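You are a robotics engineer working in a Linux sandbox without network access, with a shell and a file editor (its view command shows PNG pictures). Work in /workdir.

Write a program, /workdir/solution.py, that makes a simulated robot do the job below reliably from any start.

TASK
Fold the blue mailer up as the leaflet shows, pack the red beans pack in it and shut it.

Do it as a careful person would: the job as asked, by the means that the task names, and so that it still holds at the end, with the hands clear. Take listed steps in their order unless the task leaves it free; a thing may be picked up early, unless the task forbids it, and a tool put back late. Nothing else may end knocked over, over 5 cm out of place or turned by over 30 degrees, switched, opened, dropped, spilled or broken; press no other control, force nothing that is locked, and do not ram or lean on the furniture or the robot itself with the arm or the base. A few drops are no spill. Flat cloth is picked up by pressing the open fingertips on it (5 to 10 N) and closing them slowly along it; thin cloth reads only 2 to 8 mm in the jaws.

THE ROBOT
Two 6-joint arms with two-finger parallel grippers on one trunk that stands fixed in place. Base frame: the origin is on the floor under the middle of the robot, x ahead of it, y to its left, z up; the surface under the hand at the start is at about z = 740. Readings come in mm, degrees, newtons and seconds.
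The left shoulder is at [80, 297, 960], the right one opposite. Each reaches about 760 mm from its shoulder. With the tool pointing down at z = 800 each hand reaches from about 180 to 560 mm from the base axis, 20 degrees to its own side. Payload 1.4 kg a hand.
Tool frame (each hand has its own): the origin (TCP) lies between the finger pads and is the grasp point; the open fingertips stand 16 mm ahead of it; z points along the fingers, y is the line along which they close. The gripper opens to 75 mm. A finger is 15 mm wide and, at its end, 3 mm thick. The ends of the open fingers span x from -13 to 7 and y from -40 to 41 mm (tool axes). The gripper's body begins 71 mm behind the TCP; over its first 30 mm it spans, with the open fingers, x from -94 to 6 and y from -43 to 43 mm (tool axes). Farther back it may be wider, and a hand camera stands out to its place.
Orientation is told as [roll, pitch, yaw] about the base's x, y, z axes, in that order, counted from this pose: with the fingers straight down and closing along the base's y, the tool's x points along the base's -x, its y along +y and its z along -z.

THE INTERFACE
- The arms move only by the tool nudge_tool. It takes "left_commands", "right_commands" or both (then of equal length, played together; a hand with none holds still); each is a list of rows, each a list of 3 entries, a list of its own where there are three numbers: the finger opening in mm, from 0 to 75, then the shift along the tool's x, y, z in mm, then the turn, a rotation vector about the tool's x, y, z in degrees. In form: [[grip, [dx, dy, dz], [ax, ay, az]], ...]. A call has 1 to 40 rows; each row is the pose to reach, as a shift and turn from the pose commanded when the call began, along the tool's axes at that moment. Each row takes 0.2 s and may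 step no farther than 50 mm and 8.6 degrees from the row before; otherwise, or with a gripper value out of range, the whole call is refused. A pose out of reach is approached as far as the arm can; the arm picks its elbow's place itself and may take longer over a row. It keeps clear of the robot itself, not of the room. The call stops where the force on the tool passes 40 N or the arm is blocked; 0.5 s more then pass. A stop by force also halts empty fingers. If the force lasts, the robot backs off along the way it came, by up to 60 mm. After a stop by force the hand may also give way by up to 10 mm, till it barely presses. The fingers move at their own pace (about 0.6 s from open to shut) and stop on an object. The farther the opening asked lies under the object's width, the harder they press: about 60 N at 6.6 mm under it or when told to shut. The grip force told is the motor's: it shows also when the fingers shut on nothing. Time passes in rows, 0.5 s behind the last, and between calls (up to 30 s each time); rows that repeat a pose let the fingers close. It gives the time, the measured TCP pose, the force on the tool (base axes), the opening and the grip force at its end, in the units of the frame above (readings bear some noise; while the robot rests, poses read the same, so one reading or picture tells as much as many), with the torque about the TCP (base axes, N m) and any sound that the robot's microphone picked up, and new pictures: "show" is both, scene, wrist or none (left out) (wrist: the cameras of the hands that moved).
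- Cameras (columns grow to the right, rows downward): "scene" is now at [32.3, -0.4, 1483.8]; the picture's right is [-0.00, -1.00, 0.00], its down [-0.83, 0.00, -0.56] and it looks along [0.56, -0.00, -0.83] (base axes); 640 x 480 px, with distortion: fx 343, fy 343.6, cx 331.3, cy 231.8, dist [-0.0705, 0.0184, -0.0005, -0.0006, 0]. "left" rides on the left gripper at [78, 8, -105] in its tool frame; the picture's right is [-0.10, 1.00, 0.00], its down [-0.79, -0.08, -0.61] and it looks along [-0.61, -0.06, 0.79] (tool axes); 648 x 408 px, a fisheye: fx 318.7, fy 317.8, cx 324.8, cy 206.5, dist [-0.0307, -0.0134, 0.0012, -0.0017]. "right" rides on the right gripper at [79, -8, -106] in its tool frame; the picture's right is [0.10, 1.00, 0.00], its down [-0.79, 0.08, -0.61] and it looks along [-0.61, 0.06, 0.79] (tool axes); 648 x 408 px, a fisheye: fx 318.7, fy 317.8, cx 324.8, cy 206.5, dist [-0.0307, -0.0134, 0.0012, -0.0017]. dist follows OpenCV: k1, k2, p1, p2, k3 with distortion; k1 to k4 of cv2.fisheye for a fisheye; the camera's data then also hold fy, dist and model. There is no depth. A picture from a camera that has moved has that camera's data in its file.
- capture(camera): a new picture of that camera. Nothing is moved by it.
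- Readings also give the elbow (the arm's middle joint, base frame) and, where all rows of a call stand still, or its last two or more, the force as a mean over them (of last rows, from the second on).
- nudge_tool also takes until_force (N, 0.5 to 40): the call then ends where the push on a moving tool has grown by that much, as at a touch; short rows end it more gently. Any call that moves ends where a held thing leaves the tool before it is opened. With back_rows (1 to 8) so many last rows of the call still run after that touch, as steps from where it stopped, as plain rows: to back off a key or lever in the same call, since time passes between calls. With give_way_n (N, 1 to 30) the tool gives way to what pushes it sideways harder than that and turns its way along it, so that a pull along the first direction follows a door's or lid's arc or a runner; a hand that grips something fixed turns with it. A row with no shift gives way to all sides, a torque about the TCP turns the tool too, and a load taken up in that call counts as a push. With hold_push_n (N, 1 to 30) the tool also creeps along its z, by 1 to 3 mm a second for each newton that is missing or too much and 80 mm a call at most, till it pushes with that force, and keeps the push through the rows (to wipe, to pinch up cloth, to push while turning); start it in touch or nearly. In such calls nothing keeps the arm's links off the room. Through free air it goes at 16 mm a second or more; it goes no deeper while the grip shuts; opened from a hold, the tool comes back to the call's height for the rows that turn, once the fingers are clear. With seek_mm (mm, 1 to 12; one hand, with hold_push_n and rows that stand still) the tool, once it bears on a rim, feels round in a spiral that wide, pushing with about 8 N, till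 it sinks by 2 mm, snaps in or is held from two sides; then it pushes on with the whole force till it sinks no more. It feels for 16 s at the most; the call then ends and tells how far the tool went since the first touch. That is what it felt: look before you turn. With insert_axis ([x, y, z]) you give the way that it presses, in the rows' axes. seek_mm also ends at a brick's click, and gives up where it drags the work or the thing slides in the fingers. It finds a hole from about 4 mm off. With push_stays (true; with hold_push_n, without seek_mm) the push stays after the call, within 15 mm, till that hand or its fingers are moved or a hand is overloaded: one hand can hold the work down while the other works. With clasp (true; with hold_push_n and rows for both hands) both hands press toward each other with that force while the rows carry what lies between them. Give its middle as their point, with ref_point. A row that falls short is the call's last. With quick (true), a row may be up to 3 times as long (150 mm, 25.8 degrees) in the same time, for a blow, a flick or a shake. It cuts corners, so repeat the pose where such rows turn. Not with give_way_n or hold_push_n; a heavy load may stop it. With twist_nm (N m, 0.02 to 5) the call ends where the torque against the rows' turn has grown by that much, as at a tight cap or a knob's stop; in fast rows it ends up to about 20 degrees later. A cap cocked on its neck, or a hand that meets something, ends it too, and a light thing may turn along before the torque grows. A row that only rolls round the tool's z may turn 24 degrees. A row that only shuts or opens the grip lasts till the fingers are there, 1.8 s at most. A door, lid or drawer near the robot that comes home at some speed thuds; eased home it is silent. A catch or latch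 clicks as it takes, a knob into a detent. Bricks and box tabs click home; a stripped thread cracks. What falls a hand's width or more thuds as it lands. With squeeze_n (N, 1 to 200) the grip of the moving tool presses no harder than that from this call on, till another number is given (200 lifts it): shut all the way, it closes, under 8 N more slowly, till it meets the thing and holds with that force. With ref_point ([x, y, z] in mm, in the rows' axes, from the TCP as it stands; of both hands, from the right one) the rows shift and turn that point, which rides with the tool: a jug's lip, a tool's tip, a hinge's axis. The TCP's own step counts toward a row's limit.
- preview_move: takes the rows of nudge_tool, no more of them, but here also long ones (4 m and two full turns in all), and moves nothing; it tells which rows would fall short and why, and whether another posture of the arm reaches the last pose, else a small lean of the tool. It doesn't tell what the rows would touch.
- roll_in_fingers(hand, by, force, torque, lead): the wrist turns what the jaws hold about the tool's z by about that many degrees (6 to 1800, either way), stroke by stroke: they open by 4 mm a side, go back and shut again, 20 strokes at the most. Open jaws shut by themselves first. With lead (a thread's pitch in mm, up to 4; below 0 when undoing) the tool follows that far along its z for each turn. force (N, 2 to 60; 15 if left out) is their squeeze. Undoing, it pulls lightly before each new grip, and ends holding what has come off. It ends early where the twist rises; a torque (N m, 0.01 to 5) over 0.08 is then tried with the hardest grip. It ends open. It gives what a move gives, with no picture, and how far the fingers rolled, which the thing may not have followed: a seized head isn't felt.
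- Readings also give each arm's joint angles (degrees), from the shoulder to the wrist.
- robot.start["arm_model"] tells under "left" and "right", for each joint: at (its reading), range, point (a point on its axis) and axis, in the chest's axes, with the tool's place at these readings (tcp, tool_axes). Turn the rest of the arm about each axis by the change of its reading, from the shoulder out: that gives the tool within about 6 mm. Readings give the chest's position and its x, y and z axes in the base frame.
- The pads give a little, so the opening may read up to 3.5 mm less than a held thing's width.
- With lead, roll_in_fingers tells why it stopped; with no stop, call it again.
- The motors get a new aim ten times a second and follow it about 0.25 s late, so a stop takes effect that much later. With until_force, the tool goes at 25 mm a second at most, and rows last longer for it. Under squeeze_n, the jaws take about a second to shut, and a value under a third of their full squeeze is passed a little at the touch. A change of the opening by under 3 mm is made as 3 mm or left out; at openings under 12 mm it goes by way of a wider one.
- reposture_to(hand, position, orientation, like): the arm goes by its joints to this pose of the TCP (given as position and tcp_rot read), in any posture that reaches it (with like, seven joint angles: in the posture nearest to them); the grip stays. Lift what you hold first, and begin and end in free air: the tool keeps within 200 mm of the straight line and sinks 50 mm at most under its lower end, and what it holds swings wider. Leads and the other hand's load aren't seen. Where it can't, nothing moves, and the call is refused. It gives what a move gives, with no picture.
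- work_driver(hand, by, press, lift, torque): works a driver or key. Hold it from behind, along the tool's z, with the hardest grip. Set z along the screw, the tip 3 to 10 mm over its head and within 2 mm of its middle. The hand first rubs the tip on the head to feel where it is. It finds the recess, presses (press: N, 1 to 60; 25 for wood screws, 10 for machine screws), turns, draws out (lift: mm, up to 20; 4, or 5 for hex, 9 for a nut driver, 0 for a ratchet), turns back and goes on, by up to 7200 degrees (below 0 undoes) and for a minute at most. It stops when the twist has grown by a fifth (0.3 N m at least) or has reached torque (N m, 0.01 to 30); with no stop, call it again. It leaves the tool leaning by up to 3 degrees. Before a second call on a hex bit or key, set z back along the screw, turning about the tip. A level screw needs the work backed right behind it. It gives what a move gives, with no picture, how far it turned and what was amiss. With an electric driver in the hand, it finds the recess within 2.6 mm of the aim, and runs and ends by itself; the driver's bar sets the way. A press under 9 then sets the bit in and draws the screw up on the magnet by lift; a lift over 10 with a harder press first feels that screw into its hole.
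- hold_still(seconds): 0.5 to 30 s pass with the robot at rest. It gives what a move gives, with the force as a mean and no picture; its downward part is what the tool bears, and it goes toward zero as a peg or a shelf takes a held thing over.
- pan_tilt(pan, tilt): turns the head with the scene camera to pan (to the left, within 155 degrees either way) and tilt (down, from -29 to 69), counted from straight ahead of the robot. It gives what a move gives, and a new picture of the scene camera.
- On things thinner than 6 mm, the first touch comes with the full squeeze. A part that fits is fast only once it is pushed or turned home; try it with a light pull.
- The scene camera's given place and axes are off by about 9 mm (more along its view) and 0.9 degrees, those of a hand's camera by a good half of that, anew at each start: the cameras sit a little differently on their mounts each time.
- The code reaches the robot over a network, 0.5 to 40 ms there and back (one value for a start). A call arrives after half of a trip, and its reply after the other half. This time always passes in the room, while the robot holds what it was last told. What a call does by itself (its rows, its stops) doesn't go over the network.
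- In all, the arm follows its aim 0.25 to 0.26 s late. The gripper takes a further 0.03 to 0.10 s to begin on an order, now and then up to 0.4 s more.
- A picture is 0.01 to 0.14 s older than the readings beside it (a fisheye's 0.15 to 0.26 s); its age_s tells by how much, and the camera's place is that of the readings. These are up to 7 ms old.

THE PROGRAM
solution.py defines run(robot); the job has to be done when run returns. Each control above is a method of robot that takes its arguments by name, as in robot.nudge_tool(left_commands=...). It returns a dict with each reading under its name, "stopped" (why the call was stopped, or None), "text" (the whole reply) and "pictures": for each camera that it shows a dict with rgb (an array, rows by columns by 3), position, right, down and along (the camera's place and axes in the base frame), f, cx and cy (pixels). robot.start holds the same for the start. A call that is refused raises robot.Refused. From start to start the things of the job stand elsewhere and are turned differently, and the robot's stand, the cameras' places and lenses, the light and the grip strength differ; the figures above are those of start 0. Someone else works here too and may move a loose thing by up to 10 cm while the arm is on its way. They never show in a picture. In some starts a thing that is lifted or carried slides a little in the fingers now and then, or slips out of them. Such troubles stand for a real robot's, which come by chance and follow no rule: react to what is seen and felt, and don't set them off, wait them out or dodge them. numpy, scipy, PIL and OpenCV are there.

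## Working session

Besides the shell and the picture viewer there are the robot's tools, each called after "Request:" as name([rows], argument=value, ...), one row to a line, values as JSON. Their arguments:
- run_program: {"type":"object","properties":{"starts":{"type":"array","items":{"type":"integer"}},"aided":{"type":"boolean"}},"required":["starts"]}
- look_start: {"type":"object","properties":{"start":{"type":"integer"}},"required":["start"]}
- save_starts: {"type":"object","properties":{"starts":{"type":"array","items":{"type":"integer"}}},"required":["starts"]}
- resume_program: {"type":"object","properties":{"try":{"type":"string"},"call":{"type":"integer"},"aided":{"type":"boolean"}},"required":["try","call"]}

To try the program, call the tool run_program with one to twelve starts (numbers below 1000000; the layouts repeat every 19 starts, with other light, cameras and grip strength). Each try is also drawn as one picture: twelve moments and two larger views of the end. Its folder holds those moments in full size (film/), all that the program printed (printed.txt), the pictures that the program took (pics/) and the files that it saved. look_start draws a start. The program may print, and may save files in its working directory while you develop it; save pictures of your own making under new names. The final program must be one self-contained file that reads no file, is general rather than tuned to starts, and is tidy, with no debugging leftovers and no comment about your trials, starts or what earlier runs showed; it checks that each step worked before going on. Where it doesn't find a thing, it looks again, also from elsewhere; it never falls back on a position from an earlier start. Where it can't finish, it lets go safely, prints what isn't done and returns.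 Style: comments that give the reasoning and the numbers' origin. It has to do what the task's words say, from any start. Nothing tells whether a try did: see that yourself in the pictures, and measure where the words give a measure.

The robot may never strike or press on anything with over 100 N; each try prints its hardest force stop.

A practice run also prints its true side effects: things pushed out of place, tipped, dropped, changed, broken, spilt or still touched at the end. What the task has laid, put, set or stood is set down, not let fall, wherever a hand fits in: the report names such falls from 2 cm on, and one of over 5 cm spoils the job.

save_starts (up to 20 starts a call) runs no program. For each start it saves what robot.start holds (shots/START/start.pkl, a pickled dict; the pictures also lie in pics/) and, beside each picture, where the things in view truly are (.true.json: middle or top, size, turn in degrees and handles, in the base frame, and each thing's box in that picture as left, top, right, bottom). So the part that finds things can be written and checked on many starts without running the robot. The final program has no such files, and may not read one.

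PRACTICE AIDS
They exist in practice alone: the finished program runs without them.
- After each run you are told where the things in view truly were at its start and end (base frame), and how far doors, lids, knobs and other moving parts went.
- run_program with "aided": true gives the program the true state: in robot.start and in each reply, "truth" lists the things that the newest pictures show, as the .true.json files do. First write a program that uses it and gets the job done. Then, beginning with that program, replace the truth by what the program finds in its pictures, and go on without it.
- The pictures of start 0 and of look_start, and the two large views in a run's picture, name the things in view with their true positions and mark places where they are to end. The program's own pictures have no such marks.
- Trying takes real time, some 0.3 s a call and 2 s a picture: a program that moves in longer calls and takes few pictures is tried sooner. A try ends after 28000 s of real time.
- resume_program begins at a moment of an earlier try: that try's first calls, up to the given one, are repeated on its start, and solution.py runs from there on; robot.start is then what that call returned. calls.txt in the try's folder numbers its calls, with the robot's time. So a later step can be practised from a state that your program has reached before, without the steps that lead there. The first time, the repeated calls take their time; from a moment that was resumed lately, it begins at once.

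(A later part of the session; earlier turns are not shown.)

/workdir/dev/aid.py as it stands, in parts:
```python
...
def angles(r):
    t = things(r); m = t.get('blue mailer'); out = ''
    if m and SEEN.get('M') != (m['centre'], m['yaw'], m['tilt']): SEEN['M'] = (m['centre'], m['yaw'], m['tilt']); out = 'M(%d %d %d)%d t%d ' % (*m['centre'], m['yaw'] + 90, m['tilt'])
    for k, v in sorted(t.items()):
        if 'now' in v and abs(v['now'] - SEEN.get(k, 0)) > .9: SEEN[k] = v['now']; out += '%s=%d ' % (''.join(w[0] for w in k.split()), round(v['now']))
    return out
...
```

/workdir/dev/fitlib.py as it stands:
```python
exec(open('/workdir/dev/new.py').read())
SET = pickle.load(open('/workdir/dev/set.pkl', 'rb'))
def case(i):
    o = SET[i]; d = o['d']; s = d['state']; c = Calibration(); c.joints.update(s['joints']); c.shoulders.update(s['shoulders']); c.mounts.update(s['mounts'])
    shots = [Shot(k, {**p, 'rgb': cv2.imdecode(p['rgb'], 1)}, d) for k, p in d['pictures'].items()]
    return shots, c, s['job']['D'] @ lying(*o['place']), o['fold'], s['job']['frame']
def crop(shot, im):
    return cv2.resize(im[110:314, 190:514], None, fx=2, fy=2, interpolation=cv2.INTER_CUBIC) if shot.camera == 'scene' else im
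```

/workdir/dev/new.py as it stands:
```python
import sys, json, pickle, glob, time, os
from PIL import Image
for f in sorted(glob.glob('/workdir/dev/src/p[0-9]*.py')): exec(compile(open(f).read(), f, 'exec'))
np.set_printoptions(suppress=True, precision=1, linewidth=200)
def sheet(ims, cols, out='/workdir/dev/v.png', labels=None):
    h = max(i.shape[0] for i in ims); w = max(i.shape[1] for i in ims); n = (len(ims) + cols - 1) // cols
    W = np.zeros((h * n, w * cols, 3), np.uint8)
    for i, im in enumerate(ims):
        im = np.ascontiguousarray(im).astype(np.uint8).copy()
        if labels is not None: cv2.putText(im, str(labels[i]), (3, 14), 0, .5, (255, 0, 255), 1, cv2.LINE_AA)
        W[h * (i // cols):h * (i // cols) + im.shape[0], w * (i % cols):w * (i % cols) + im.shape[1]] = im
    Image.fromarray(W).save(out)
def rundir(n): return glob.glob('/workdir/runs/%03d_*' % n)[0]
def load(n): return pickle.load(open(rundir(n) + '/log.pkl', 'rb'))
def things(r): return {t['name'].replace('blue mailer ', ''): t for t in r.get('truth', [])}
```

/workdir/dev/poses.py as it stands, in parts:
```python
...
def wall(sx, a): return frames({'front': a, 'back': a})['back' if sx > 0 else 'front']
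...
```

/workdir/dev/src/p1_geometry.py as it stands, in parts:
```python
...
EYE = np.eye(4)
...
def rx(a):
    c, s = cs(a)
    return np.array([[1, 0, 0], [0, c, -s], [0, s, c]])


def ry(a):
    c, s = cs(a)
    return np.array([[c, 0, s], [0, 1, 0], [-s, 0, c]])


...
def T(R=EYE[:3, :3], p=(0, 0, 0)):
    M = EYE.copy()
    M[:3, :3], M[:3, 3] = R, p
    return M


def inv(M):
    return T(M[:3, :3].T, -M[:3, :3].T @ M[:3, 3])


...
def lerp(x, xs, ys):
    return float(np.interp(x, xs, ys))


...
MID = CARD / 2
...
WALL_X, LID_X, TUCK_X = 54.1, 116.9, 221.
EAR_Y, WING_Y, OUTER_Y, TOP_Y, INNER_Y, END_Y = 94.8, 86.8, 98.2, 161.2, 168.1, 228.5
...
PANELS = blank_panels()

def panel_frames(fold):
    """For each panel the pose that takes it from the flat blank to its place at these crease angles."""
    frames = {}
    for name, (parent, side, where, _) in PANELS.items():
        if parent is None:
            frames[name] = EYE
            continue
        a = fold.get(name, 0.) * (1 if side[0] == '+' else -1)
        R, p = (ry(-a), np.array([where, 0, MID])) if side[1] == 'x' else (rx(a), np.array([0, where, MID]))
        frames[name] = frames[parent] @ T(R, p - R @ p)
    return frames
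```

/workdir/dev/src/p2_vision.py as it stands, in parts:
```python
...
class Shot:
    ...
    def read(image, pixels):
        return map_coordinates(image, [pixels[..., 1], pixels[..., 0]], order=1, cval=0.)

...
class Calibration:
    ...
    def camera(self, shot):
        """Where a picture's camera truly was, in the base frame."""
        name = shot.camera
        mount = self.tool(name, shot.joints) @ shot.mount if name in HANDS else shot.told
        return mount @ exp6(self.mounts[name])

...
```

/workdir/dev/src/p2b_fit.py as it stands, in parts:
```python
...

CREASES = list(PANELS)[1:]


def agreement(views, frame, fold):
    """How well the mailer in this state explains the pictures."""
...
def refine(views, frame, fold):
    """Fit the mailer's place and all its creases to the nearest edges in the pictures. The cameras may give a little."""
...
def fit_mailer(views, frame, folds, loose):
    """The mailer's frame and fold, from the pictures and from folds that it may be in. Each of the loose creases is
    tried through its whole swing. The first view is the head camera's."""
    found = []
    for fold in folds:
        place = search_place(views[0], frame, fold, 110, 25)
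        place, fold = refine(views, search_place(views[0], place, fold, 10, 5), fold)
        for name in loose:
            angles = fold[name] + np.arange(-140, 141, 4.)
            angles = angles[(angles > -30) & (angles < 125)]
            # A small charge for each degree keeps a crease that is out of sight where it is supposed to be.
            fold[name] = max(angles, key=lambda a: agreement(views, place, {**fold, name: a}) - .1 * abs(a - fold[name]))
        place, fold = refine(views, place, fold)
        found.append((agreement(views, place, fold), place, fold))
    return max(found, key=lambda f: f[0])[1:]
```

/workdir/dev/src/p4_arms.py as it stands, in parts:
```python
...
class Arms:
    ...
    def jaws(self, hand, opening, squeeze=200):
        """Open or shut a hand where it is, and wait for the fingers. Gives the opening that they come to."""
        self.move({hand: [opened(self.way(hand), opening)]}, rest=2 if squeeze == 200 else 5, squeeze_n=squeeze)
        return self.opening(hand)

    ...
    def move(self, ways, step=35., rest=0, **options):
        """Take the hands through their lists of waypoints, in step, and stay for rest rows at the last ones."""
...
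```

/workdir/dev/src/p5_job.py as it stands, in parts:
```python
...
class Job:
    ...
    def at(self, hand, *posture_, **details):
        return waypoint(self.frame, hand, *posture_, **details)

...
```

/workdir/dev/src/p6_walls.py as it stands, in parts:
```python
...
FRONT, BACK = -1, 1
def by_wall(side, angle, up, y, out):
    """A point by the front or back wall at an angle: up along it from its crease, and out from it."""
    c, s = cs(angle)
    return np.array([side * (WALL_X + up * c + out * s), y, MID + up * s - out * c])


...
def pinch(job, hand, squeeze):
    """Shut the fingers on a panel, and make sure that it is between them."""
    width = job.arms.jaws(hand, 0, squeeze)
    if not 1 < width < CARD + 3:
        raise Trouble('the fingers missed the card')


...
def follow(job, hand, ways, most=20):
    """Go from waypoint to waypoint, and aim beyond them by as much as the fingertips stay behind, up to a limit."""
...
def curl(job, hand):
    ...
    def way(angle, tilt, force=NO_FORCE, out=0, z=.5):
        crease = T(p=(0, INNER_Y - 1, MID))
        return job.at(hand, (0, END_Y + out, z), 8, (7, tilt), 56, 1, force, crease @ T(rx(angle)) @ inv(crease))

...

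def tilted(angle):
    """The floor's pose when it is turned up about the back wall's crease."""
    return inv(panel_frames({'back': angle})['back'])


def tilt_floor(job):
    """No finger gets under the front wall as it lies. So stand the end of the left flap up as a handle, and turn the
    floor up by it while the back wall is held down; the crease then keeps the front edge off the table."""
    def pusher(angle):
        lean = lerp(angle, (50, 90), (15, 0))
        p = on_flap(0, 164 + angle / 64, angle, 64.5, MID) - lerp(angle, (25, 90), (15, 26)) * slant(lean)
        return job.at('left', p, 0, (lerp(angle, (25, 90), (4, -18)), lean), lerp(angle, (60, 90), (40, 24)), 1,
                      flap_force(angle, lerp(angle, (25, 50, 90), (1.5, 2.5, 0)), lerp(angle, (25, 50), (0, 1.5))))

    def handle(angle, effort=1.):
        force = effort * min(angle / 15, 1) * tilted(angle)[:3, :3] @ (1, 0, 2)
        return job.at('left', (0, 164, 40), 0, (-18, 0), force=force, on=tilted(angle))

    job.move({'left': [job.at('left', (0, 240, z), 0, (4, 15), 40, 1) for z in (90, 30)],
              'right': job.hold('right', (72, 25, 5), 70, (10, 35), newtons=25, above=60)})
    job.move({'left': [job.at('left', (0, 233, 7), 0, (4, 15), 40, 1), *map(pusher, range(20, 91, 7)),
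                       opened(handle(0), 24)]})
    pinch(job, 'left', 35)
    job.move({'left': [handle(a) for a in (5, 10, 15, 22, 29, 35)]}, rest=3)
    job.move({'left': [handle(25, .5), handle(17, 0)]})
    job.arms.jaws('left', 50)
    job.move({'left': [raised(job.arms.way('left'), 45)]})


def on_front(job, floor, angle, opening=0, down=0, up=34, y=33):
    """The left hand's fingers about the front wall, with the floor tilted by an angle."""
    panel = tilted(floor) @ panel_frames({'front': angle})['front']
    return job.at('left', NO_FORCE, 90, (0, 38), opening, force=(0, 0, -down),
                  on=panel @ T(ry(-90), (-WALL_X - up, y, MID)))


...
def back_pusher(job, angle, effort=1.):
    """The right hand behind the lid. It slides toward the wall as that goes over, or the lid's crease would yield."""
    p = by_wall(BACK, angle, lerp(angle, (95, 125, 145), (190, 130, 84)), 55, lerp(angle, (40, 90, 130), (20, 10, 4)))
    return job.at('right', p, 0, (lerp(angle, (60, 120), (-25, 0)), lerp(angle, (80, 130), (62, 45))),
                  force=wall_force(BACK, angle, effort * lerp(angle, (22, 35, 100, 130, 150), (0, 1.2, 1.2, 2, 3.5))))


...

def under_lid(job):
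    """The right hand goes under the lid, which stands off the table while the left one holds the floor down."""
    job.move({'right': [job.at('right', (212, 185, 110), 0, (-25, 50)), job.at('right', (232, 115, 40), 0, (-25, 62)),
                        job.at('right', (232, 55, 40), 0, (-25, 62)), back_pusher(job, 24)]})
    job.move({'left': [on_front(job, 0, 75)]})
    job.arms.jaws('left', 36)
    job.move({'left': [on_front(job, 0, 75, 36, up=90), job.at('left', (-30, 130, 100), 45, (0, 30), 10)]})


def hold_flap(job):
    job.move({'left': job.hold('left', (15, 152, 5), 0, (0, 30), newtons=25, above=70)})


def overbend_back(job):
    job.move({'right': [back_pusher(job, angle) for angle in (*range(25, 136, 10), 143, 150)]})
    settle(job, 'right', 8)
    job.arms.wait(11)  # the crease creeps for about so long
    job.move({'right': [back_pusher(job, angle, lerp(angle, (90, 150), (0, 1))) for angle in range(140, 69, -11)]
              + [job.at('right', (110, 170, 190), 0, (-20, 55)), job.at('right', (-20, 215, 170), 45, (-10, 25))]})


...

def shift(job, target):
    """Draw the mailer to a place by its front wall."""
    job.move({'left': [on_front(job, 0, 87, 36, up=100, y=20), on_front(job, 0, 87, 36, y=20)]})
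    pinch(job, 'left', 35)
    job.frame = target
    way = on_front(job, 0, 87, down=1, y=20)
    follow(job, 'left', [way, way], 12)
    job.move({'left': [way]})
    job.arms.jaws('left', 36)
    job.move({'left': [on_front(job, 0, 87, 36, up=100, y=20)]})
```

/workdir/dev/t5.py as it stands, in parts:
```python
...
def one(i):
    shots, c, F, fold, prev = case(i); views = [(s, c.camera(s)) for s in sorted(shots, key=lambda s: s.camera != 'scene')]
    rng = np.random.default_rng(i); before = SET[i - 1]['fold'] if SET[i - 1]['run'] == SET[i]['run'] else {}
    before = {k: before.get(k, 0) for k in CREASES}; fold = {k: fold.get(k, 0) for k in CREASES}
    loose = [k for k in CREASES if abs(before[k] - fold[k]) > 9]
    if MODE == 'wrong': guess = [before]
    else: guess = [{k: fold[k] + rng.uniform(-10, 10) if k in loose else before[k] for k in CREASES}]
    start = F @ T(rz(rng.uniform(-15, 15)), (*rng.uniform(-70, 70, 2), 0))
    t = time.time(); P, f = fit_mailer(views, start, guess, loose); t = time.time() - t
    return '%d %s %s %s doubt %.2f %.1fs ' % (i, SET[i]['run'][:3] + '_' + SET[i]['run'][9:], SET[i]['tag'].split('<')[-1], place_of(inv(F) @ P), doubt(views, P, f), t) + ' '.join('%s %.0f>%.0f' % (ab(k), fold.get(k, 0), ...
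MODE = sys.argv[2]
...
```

```bash
cd /workdir/dev && python3 - <<'EOF'
s = open('src/p2b_fit.py').read()
s = s.replace('''CREASES = list(PANELS)[1:]
''', '''CREASES = list(PANELS)[1:]
LIMITS = {'lid': 92, 'outer': 92, 'top': 92}  # these creases can't go farther: their panels would be in the way
''')
s = s.replace("angles = angles[(angles > -30) & (angles < 125)]", "angles = angles[(angles > -30) & (angles <= LIMITS.get(name.split()[-1], 115))]")
open('src/p2b_fit.py', 'w').write(s)
s = open('t5.py').read()
s = s.replace("    if MODE == 'wrong'", "    if SET[i]['tag'].endswith('side'): loose = [k for k in loose if 'outer' in k]; before.update({k: fold[k] for k in CREASES if 'top' in k or 'inner' in k})\n    if MODE == 'wrong'")
open('t5.py', 'w').write(s)
EOF
export OMP_NUM_THREADS=1; python3 t5.py "list(range(67,84))+list(range(92,109))+[89]" wrong | awk '{ if (NF > 10 || $0 ~ />/) print }'; echo; python3 t5.py "range(0,67)" right | awk '{ if ($0 ~ />/ || $0 ~ /doubt 0.[2-9]/ ) print }'
```

```text
67 079_14 curls [ 1.5  0.3 -0.9] doubt 0.03 1.2s rt 1>7 ri 11>3
68 079_14 curls [ 1.6 -0.3 -0.8] doubt 0.03 1.2s lt 1>7 li 12>3
69 079_14 walls [ 1.3  0.1 -0.7] doubt 0.13 1.2s lt 0>5 li 40>35
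74 079_14 roll [ 2.3 -1.  -0.5] doubt 0.05 1.7s lt 11>58 li 87>41
76 079_14 roll [ 2.3  0.4 -0.4] doubt 0.09 1.4s rt 11>86 ri 87>13
83 079_14 shut [ 3.  -0.6 -0.2] doubt 0.07 1.5s lid 92>84 tuck 88>98
92 079_9 curls [ 0.6 -0.6 -0. ] doubt 0.03 1.3s rt 1>7 ri 12>3
93 079_9 curls [ 0.5 -0.7  0. ] doubt 0.03 1.3s lt 1>6 li 12>6
99 079_9 roll [ 1.1 -1.   0.4] doubt 0.05 1.6s lo 0>-4 lt 11>56 li 87>45
100 079_9 side [ 1.2 -0.9 -0.2] doubt 0.04 1.3s lbe 90>81
101 079_9 roll [1.1 0.1 0.1] doubt 0.07 1.4s ro 0>-5 rt 11>86 ri 87>13
108 079_9 shut [ 1.9 -0.9 -0.1] doubt 0.07 1.3s lid 92>87 tuck 88>100
89 079_3 ears [ 0.7 -0.8 -0. ] doubt 0.09 1.8s 
multiprocessing.pool.RemoteTraceback: 
"""
Traceback (most recent call last):
  File "/workdir/dev/t5.py", line 5, in one
    shots, c, F, fold, prev = case(i); views = [(s, c.camera(s)) for s in sorted(shots, key=lambda s: s.camera != 'scene')]
                              ~~~~^^^
  File "<string>", line 4, in case
KeyError: 'shoulders'
"""

The above exception was the direct cause of the following exception:

Traceback (most recent call last):
  File "/workdir/dev/t5.py", line 18, in <module>
    for r in p.imap(one, eval(sys.argv[1])): print(r)
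             ~~~~~~^^^^^^^^^^^^^^^^^^^^^^^^
KeyError: 'shoulders'
```

```bash
cd /workdir/dev && export OMP_NUM_THREADS=1; python3 t5.py "range(2,67)" right | awk '{ if ($0 ~ />/ || $0 ~ /doubt 0.[2-9]/ ) print }'; cat > t6.py <<'EOF'
exec(open('/workdir/dev/fitlib.py').read())
for i in (54, 60, 62, 64, 66, 83, 108):
    shots, c, F, fold, prev = case(i); views = [(s, c.camera(s)) for s in sorted(shots, key=lambda s: s.camera != 'scene')]
    P, f = refine(views, F, fold)
    print(i, fold['lid'], fold['tuck'], [[round(agreement([v], P, {**f, 'lid': a})) for a in (92, 88, 84, 80, 76, 70, 60, 55, 50)] for v in views])
EOF
python3 t6.py
```

```text
2 071_0 curls [ 1.   0.2 -0. ] doubt 0.04 1.2s ri 12>6
3 071_0 curls [ 1.  -0.5 -0. ] doubt 0.04 1.3s lt 1>6 li 12>5
4 071_0 walls [-0.3  0.   0.1] doubt 0.08 1.4s lt 2>-3 li 42>48
11 071_5 curls [0.6 0.3 0. ] doubt 0.04 1.3s lt 1>5 li 11>5
13 071_5 walls [ 1.3 -0.5 -0.2] doubt 0.07 1.9s lfe -5>-1
16 071_7 walls [ 0.4  0.3 -0.1] doubt 0.06 1.4s lt 1>5
20 071_9 walls [-1.  -1.2  0.1] doubt 0.24 1.3s front 65>80 back 11>3 lo 0>4
21 071_9 walls [ 4.3 -1.2  0.7] doubt 0.15 1.2s front 86>99 back 12>-3 lid -1>3 lfe -8>-1 lt 1>5 li 40>43 rfe -8>-4
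32 072_7 curls [ 0.9 -0.3 -0. ] doubt 0.04 1.2s lt 1>5 li 11>5
33 072_7 walls [-0.1 -0.3 -0.5] doubt 0.06 1.2s li 43>48
38 072_7 roll [ 0.7 -1.8 -0.7] doubt 0.04 1.6s lt 11>7 li 87>92
41 072_9 curls [ 0.5 -0.6 -0. ] doubt 0.03 1.3s lt 1>-3 li 12>17
42 072_9 walls [ 0.6 -0.1 -0.2] doubt 0.15 1.2s li 39>43
46 073_2 roll [ 2.5  0.5 -0.2] doubt 0.05 2.9s lfe 90>81 lbe 90>81 lt 80>68 li 99>46
47 073_2 side [ 1.   0.5 -0.2] doubt 0.06 1.1s rfe 90>81
49 074_2 lean [ 1.4  0.7 -0.1] doubt 0.04 3.0s lfe 90>79 lt 80>66 li 99>53 rbe 90>81 rt 79>66
55 075_2 lean [ 1.1 -0.6  0.1] doubt 0.04 2.8s lfe 90>79 lbe 90>79 lt 80>69 li 99>44 rt 79>67
61 076_2 look [ 2.2  0.4 -0.5] doubt 0.06 3.5s lfe 90>80 lt 80>68 rfe 90>85 rt 79>68 ri 100>95
62 076_2 shut [ 1.5 -0.7  0.2] doubt 0.05 1.5s lt 95>63 li 85>23
63 077_2 look [ 2.3  0.1 -0.5] doubt 0.06 3.4s lt 80>71 rfe 90>81 rt 79>71
64 077_2 shut [ 2.6  0.1 -0.2] doubt 0.09 1.2s lid 92>87
65 078_2 look [ 2.3  0.  -0.5] doubt 0.06 3.3s lfe 90>79 lbe 90>94 lt 80>69 li 99>93 rfe 90>81 rt 79>70 ri 100>106
66 078_2 shut [ 2.1 -0.9 -0.5] doubt 0.08 1.2s lid 92>84 tuck 88>100
54 54.1 34.6 [[41, 43, 54, 63, 72, 74, 74, 67, 66], [35, 37, 26, 33, 37, 42, 61, 105, 72], [38, 41, 29, 38, 42, 47, 66, 103, 87]]
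60 11.4 88.4 [[-2, -4, -5, -9, -8, -18, -16, -15, -8], [-53, -53, -48, -100, -125, -128, -121, -120, -131], [-40, -43, -39, -62, -82, -94, -98, -102, -93]]
62 43.0 72.4 [[93, 90, 89, 85, 70, 87, 118, 118, 119], [22, 28, 29, 37, 41, 44, 45, 49, 59], [14, 22, 23, 37, 41, 42, 44, 48, 57]]
64 91.5 88.1 [[145, 145, 144, 143, 143, 115, 115, 116, 124], [125, 140, 108, 63, 41, 14, 5, 0, -1], [68, 69, 87, 45, 19, -5, -21, -31, -43]]
66 91.5 88.1 [[147, 146, 145, 144, 144, 137, 116, 118, 125], [80, 85, 63, 24, 7, 7, -7, -19, -33], [77, 78, 90, 44, 22, 9, 7, -8, -33]]
83 91.5 88.1 [[149, 149, 147, 147, 147, 141, 119, 120, 128], [76, 74, 57, 17, 2, -13, -22, -33, -43], [81, 79, 76, 36, 15, -5, -24, -28, -41]]
108 91.5 88.1 [[162, 162, 160, 160, 160, 130, 130, 133, 139], [93, 102, 105, 82, 76, 63, 44, 33, 19], [103, 92, 60, 29, 13, -1, -10, -22, -31]]
```

```bash
cd /workdir/dev && cat src/p3_pack.py && python3 - <<'EOF'
s = open('src/p1_geometry.py').read()
old = s[s.index("def panel_frames(fold):"):]
new = '''def about_crease(side, where, angle):
    """A turn about a crease of the flat blank that raises the card on that side of it."""
    a = angle if side[0] == '+' else -angle
    R, p = (ry(-a), np.array([where, 0, MID])) if side[1] == 'x' else (rx(a), np.array([0, where, MID]))
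    return T(R, p - R @ p)


def tilted(angle):
    """The floor's pose when it is turned up about the back wall's crease."""
    return about_crease('-x', WALL_X, angle)


def panel_frames(fold):
    """For each panel the pose that takes it from the flat blank to its place. fold gives the creases' angles by their
    panels' names; the floor's is its tilt, and the back wall's counts from the table."""
    frames = {'floor': tilted(fold.get('floor', 0))}
    for name, (parent, side, where, _) in list(PANELS.items())[1:]:
        frames[name] = (EYE if name == 'back' else frames[parent]) @ about_crease(side, where, fold.get(name, 0))
    return frames


'''
open('src/p1_geometry.py', 'w').write(s.replace(old, new))

s = open('src/p6_walls.py').read()
old = s[s.index("def tilted(angle):"):s.index("def tilt_floor(job):")]
s = s.replace(old, '')
s = s.replace("panel = tilted(floor) @ panel_frames({'front': angle})['front']", "panel = panel_frames({'floor': floor, 'front': angle})['front']")
s = s.replace('''        crease = T(p=(0, INNER_Y - 1, MID))
        return job.at(hand, (0, END_Y + out, z), 8, (7, tilt), 56, 1, force, crease @ T(rx(angle)) @ inv(crease))''', '''        return job.at(hand, (0, END_Y + out, z), 8, (7, tilt), 56, 1, force, about_crease('+y', INNER_Y - 1, angle))''')
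old = s[s.index("def under_lid(job):"):s.index("def hold_flap(job):")]
new = '''def behind_lid(job, angle):
    """The right hand goes under the lid, which stands off the table by this angle while the floor is held down."""
    def way(y, lean, z=0):
        p = by_wall(BACK, angle, lerp(angle, (22, 60), (180, 190)), y, lerp(angle, (10, 22), (17, 30))) + (0, 0, z)
        return job.at('right', p, 0, (lerp(angle, (60, 120), (-25, 0)), lean))

    job.move({'right': [way(195, 50, lerp(angle, (22, 60), (70, 0))), way(115, 62), way(55, 62),
                        back_pusher(job, angle + 2)]})


def release_front(job):
    job.move({'left': [on_front(job, 0, 75)]})
    job.arms.jaws('left', 36)
    job.move({'left': [on_front(job, 0, 75, 36, up=90), job.at('left', (-30, 130, 100), 45, (0, 30), 10)]})


'''
s = s.replace(old, new)
s = s.replace("for angle in (*range(25, 136, 10), 143, 150)]})", "for angle in (*range(25, 136, 10), 143, 150)\n                        if angle > job.fold['back']]})")
old = s[s.index("def shift(job, target):"):]
new = '''def shift(job, target):
    """Draw the mailer to a place by its front wall. The fingers stay above the pack, if that is in."""
    def way(opening=0, down=0, up=44):
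        return on_front(job, 0, job.fold['front'], opening, down, up, 20)

    job.move({'left': [way(32, up=100), way(32)]})
    pinch(job, 'left', 35)
    job.frame = target
    follow(job, 'left', [way(down=1)] * 2, 12)
    job.move({'left': [way(down=1)]})
    job.arms.jaws('left', 32)
    job.move({'left': [way(32, up=100)]})


'''
s = s.replace(old, new)
open('src/p6_walls.py', 'w').write(s)
EOF
grep -n "left the tool" -r ../runs/079_*/trace.txt | cut -c1-170; grep -h "heard" ../runs/07[2-9]_*/trace.txt | cut -c1-200 | sed 's/.*|//' | sort | uniq -c
```

```text
PACK = np.array([145., 56., 36.])  # length, width, height


def red_outlines(shot):
    """For each red patch the pixels along its rim that border on something light, and its area."""
    red, green, blue = cv2.split(shot.rgb)
    redness = red + blue - 2 * green  # nil or less on wood and on white
    pink = (np.median(green) > 235) & (red > 235) & (green < 222) & (redness > -25)  # red in an overexposed picture
    mask = (((redness > 15) | pink) & (red > blue + 25)).astype(np.uint8)
    mask = cv2.morphologyEx(mask, cv2.MORPH_CLOSE, np.ones((5, 5), np.uint8))
    dark = cv2.dilate((shot.rgb.max(2) < 60).astype(np.uint8) & (1 - mask), np.ones((7, 7), np.uint8))
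    for contour in cv2.findContours(mask, cv2.RETR_EXTERNAL, cv2.CHAIN_APPROX_NONE)[0]:
        hull = cv2.convexHull(contour)  # the white label may break through the red rim
        if cv2.contourArea(hull) > 300:
            rim = np.array([p for p in contour[:, 0] if cv2.pointPolygonTest(hull, p.astype(float), True) < 1.5
                            and not dark[p[1], p[0]]], float)
            if len(rim) > 40:
                yield rim[::len(rim) // 80 + 1], cv2.contourArea(hull)


def find_pack(shot, camera):
    """The pose of the pack on the table (x along it) and its size as it lies, or None."""
    def misfit(place, size, rim):
        corners = np.array([(x, y, z) for x in (-.5, .5) for y in (-.5, .5) for z in (0, 1)]) * size
        pixels = shot.project(app(inv(camera) @ lying(*place), corners))
        hull = pixels[cv2.convexHull(pixels.astype(np.float32), returnPoints=False)[:, 0]]
        out = unit(np.roll(hull, -1, 0) - hull)[:, ::-1] * (1, -1)
        return ((rim[:, None] - hull) * out).sum(2).max(1) + .2, cv2.contourArea(hull.astype(np.float32))

    found = []
    xs, ys = np.arange(100, 800, 4.), np.arange(-550, 450, 4.)
    grid = np.stack(np.meshgrid(xs, ys, TABLE + 20), -1).reshape(-1, 3)
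    seen = shot.project(app(inv(camera), grid))
    for rim, area in red_outlines(shot):
        x, y, _ = grid[np.linalg.norm(seen - (rim.min(0) + rim.max(0)) / 2, axis=1).argmin()]
        for size in (PACK, PACK[[0, 2, 1]]):  # flat, or on its narrow side after a fall
            for yaw in (0, 45, 90, 135):
                fit = least_squares(lambda p: misfit(p, size, rim)[0], (x, y, yaw), loss='soft_l1', max_nfev=25)
                e, expected = misfit(fit.x, size, rim)
                if .7 < area / expected < 1.2 and 100 < fit.x[0] < 800 and abs(fit.x[1]) < 550:
                    cost = abs(e).mean() + abs(np.log(area / expected)) + .3 * (size[2] > size[1])
                    found.append((cost, lying(*fit.x), size))
    best = min(found, key=lambda f: f[0], default=(np.inf,))
    return best[1:] if best[0] < 2.5 else None


../runs/079_start14/trace.txt:143:125 381 jaws:651<lock_flap  l(22 93 23) e(2 -2 2) F(-1 -0 0) g10.4 | M(377 58 742)0 t0 li=122 lt=55   STOP stopped in row 3 (left hand):
../runs/079_start14/trace.txt:146:128 384 lock_flap:1339<side  l(24 94 15) e(4 -0 2) F(0 1 3) g9.8 | M(377 59 742)0 t0   STOP stopped in row 4 (left hand): the held thing
../runs/079_start14/trace.txt:171:149 437 stand_flap:1305<side  r(-30 154 24) e(-14 8 -9) F(-1 -0 0) g54.9 | ro=8   STOP stopped in row 4 (right hand): the held thing lef
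../runs/079_start14/trace.txt:176:154 447 lock_flap:1330<side  r(22 89 27) e(2 -2 5) F(-0 1 1) g16.3 | rbe=90 rfe=90 ri=129 rt=39   STOP stopped in row 2 (right hand): th
../runs/079_start14/trace.txt:180:158 455 jaws:651<lock_flap  r(24 93 23) e(4 -2 2) F(1 -3 0) g10.6 | M(372 63 741)1 t0 ri=123 rt=54   STOP stopped in row 3 (right hand):
../runs/079_start14/trace.txt:183:161 459 lock_flap:1339<side  r(23 95 14) e(3 0 1) F(-0 -1 1) g9.9 | M(371 61 742)1 t0 rt=58   STOP stopped in row 4 (right hand): the he
../runs/079_start9/trace.txt:144:126 376 lock_flap:1330<side  l(22 88 26) e(2 -3 4) F(0 1 0) g18.8 | li=129 lt=37   STOP stopped in row 2 (left hand): the held thing left
../runs/079_start9/trace.txt:151:133 388 lock_flap:1339<side  l(25 94 16) e(5 -1 3) F(0 0 0) g10.1 | M(374 57 742)-2 t0   STOP stopped in row 4 (left hand): the held thin
../runs/079_start9/trace.txt:182:160 454 jaws:651<lock_flap  r(22 93 25) e(2 -2 4) F(1 -2 -1) g8.1 | M(368 63 742)0 t0 ri=124 rt=55   STOP stopped in row 3 (right hand): 
../runs/079_start9/trace.txt:188:166 466 lock_flap:1339<side  r(23 97 14) e(3 2 1) F(1 -0 2) g9.2 | M(368 59 742)-1 t0 ri=120 rt=60   STOP stopped in row 4 (right hand): 
      1  M(370 67 743)1 t1 ri=100 rt=80  heard: click, click
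      1  M(373 57 743)-2 t1 li=100 lt=81  heard: click, click
      1  M(377 60 742)0 t0 li=100 lt=80  heard: click, click
      1  back=89 ri=100 rt=81  heard: click, click
      1  li=100 lt=80  heard: click, click
      1  ri=100 rt=81  heard: click, click
```

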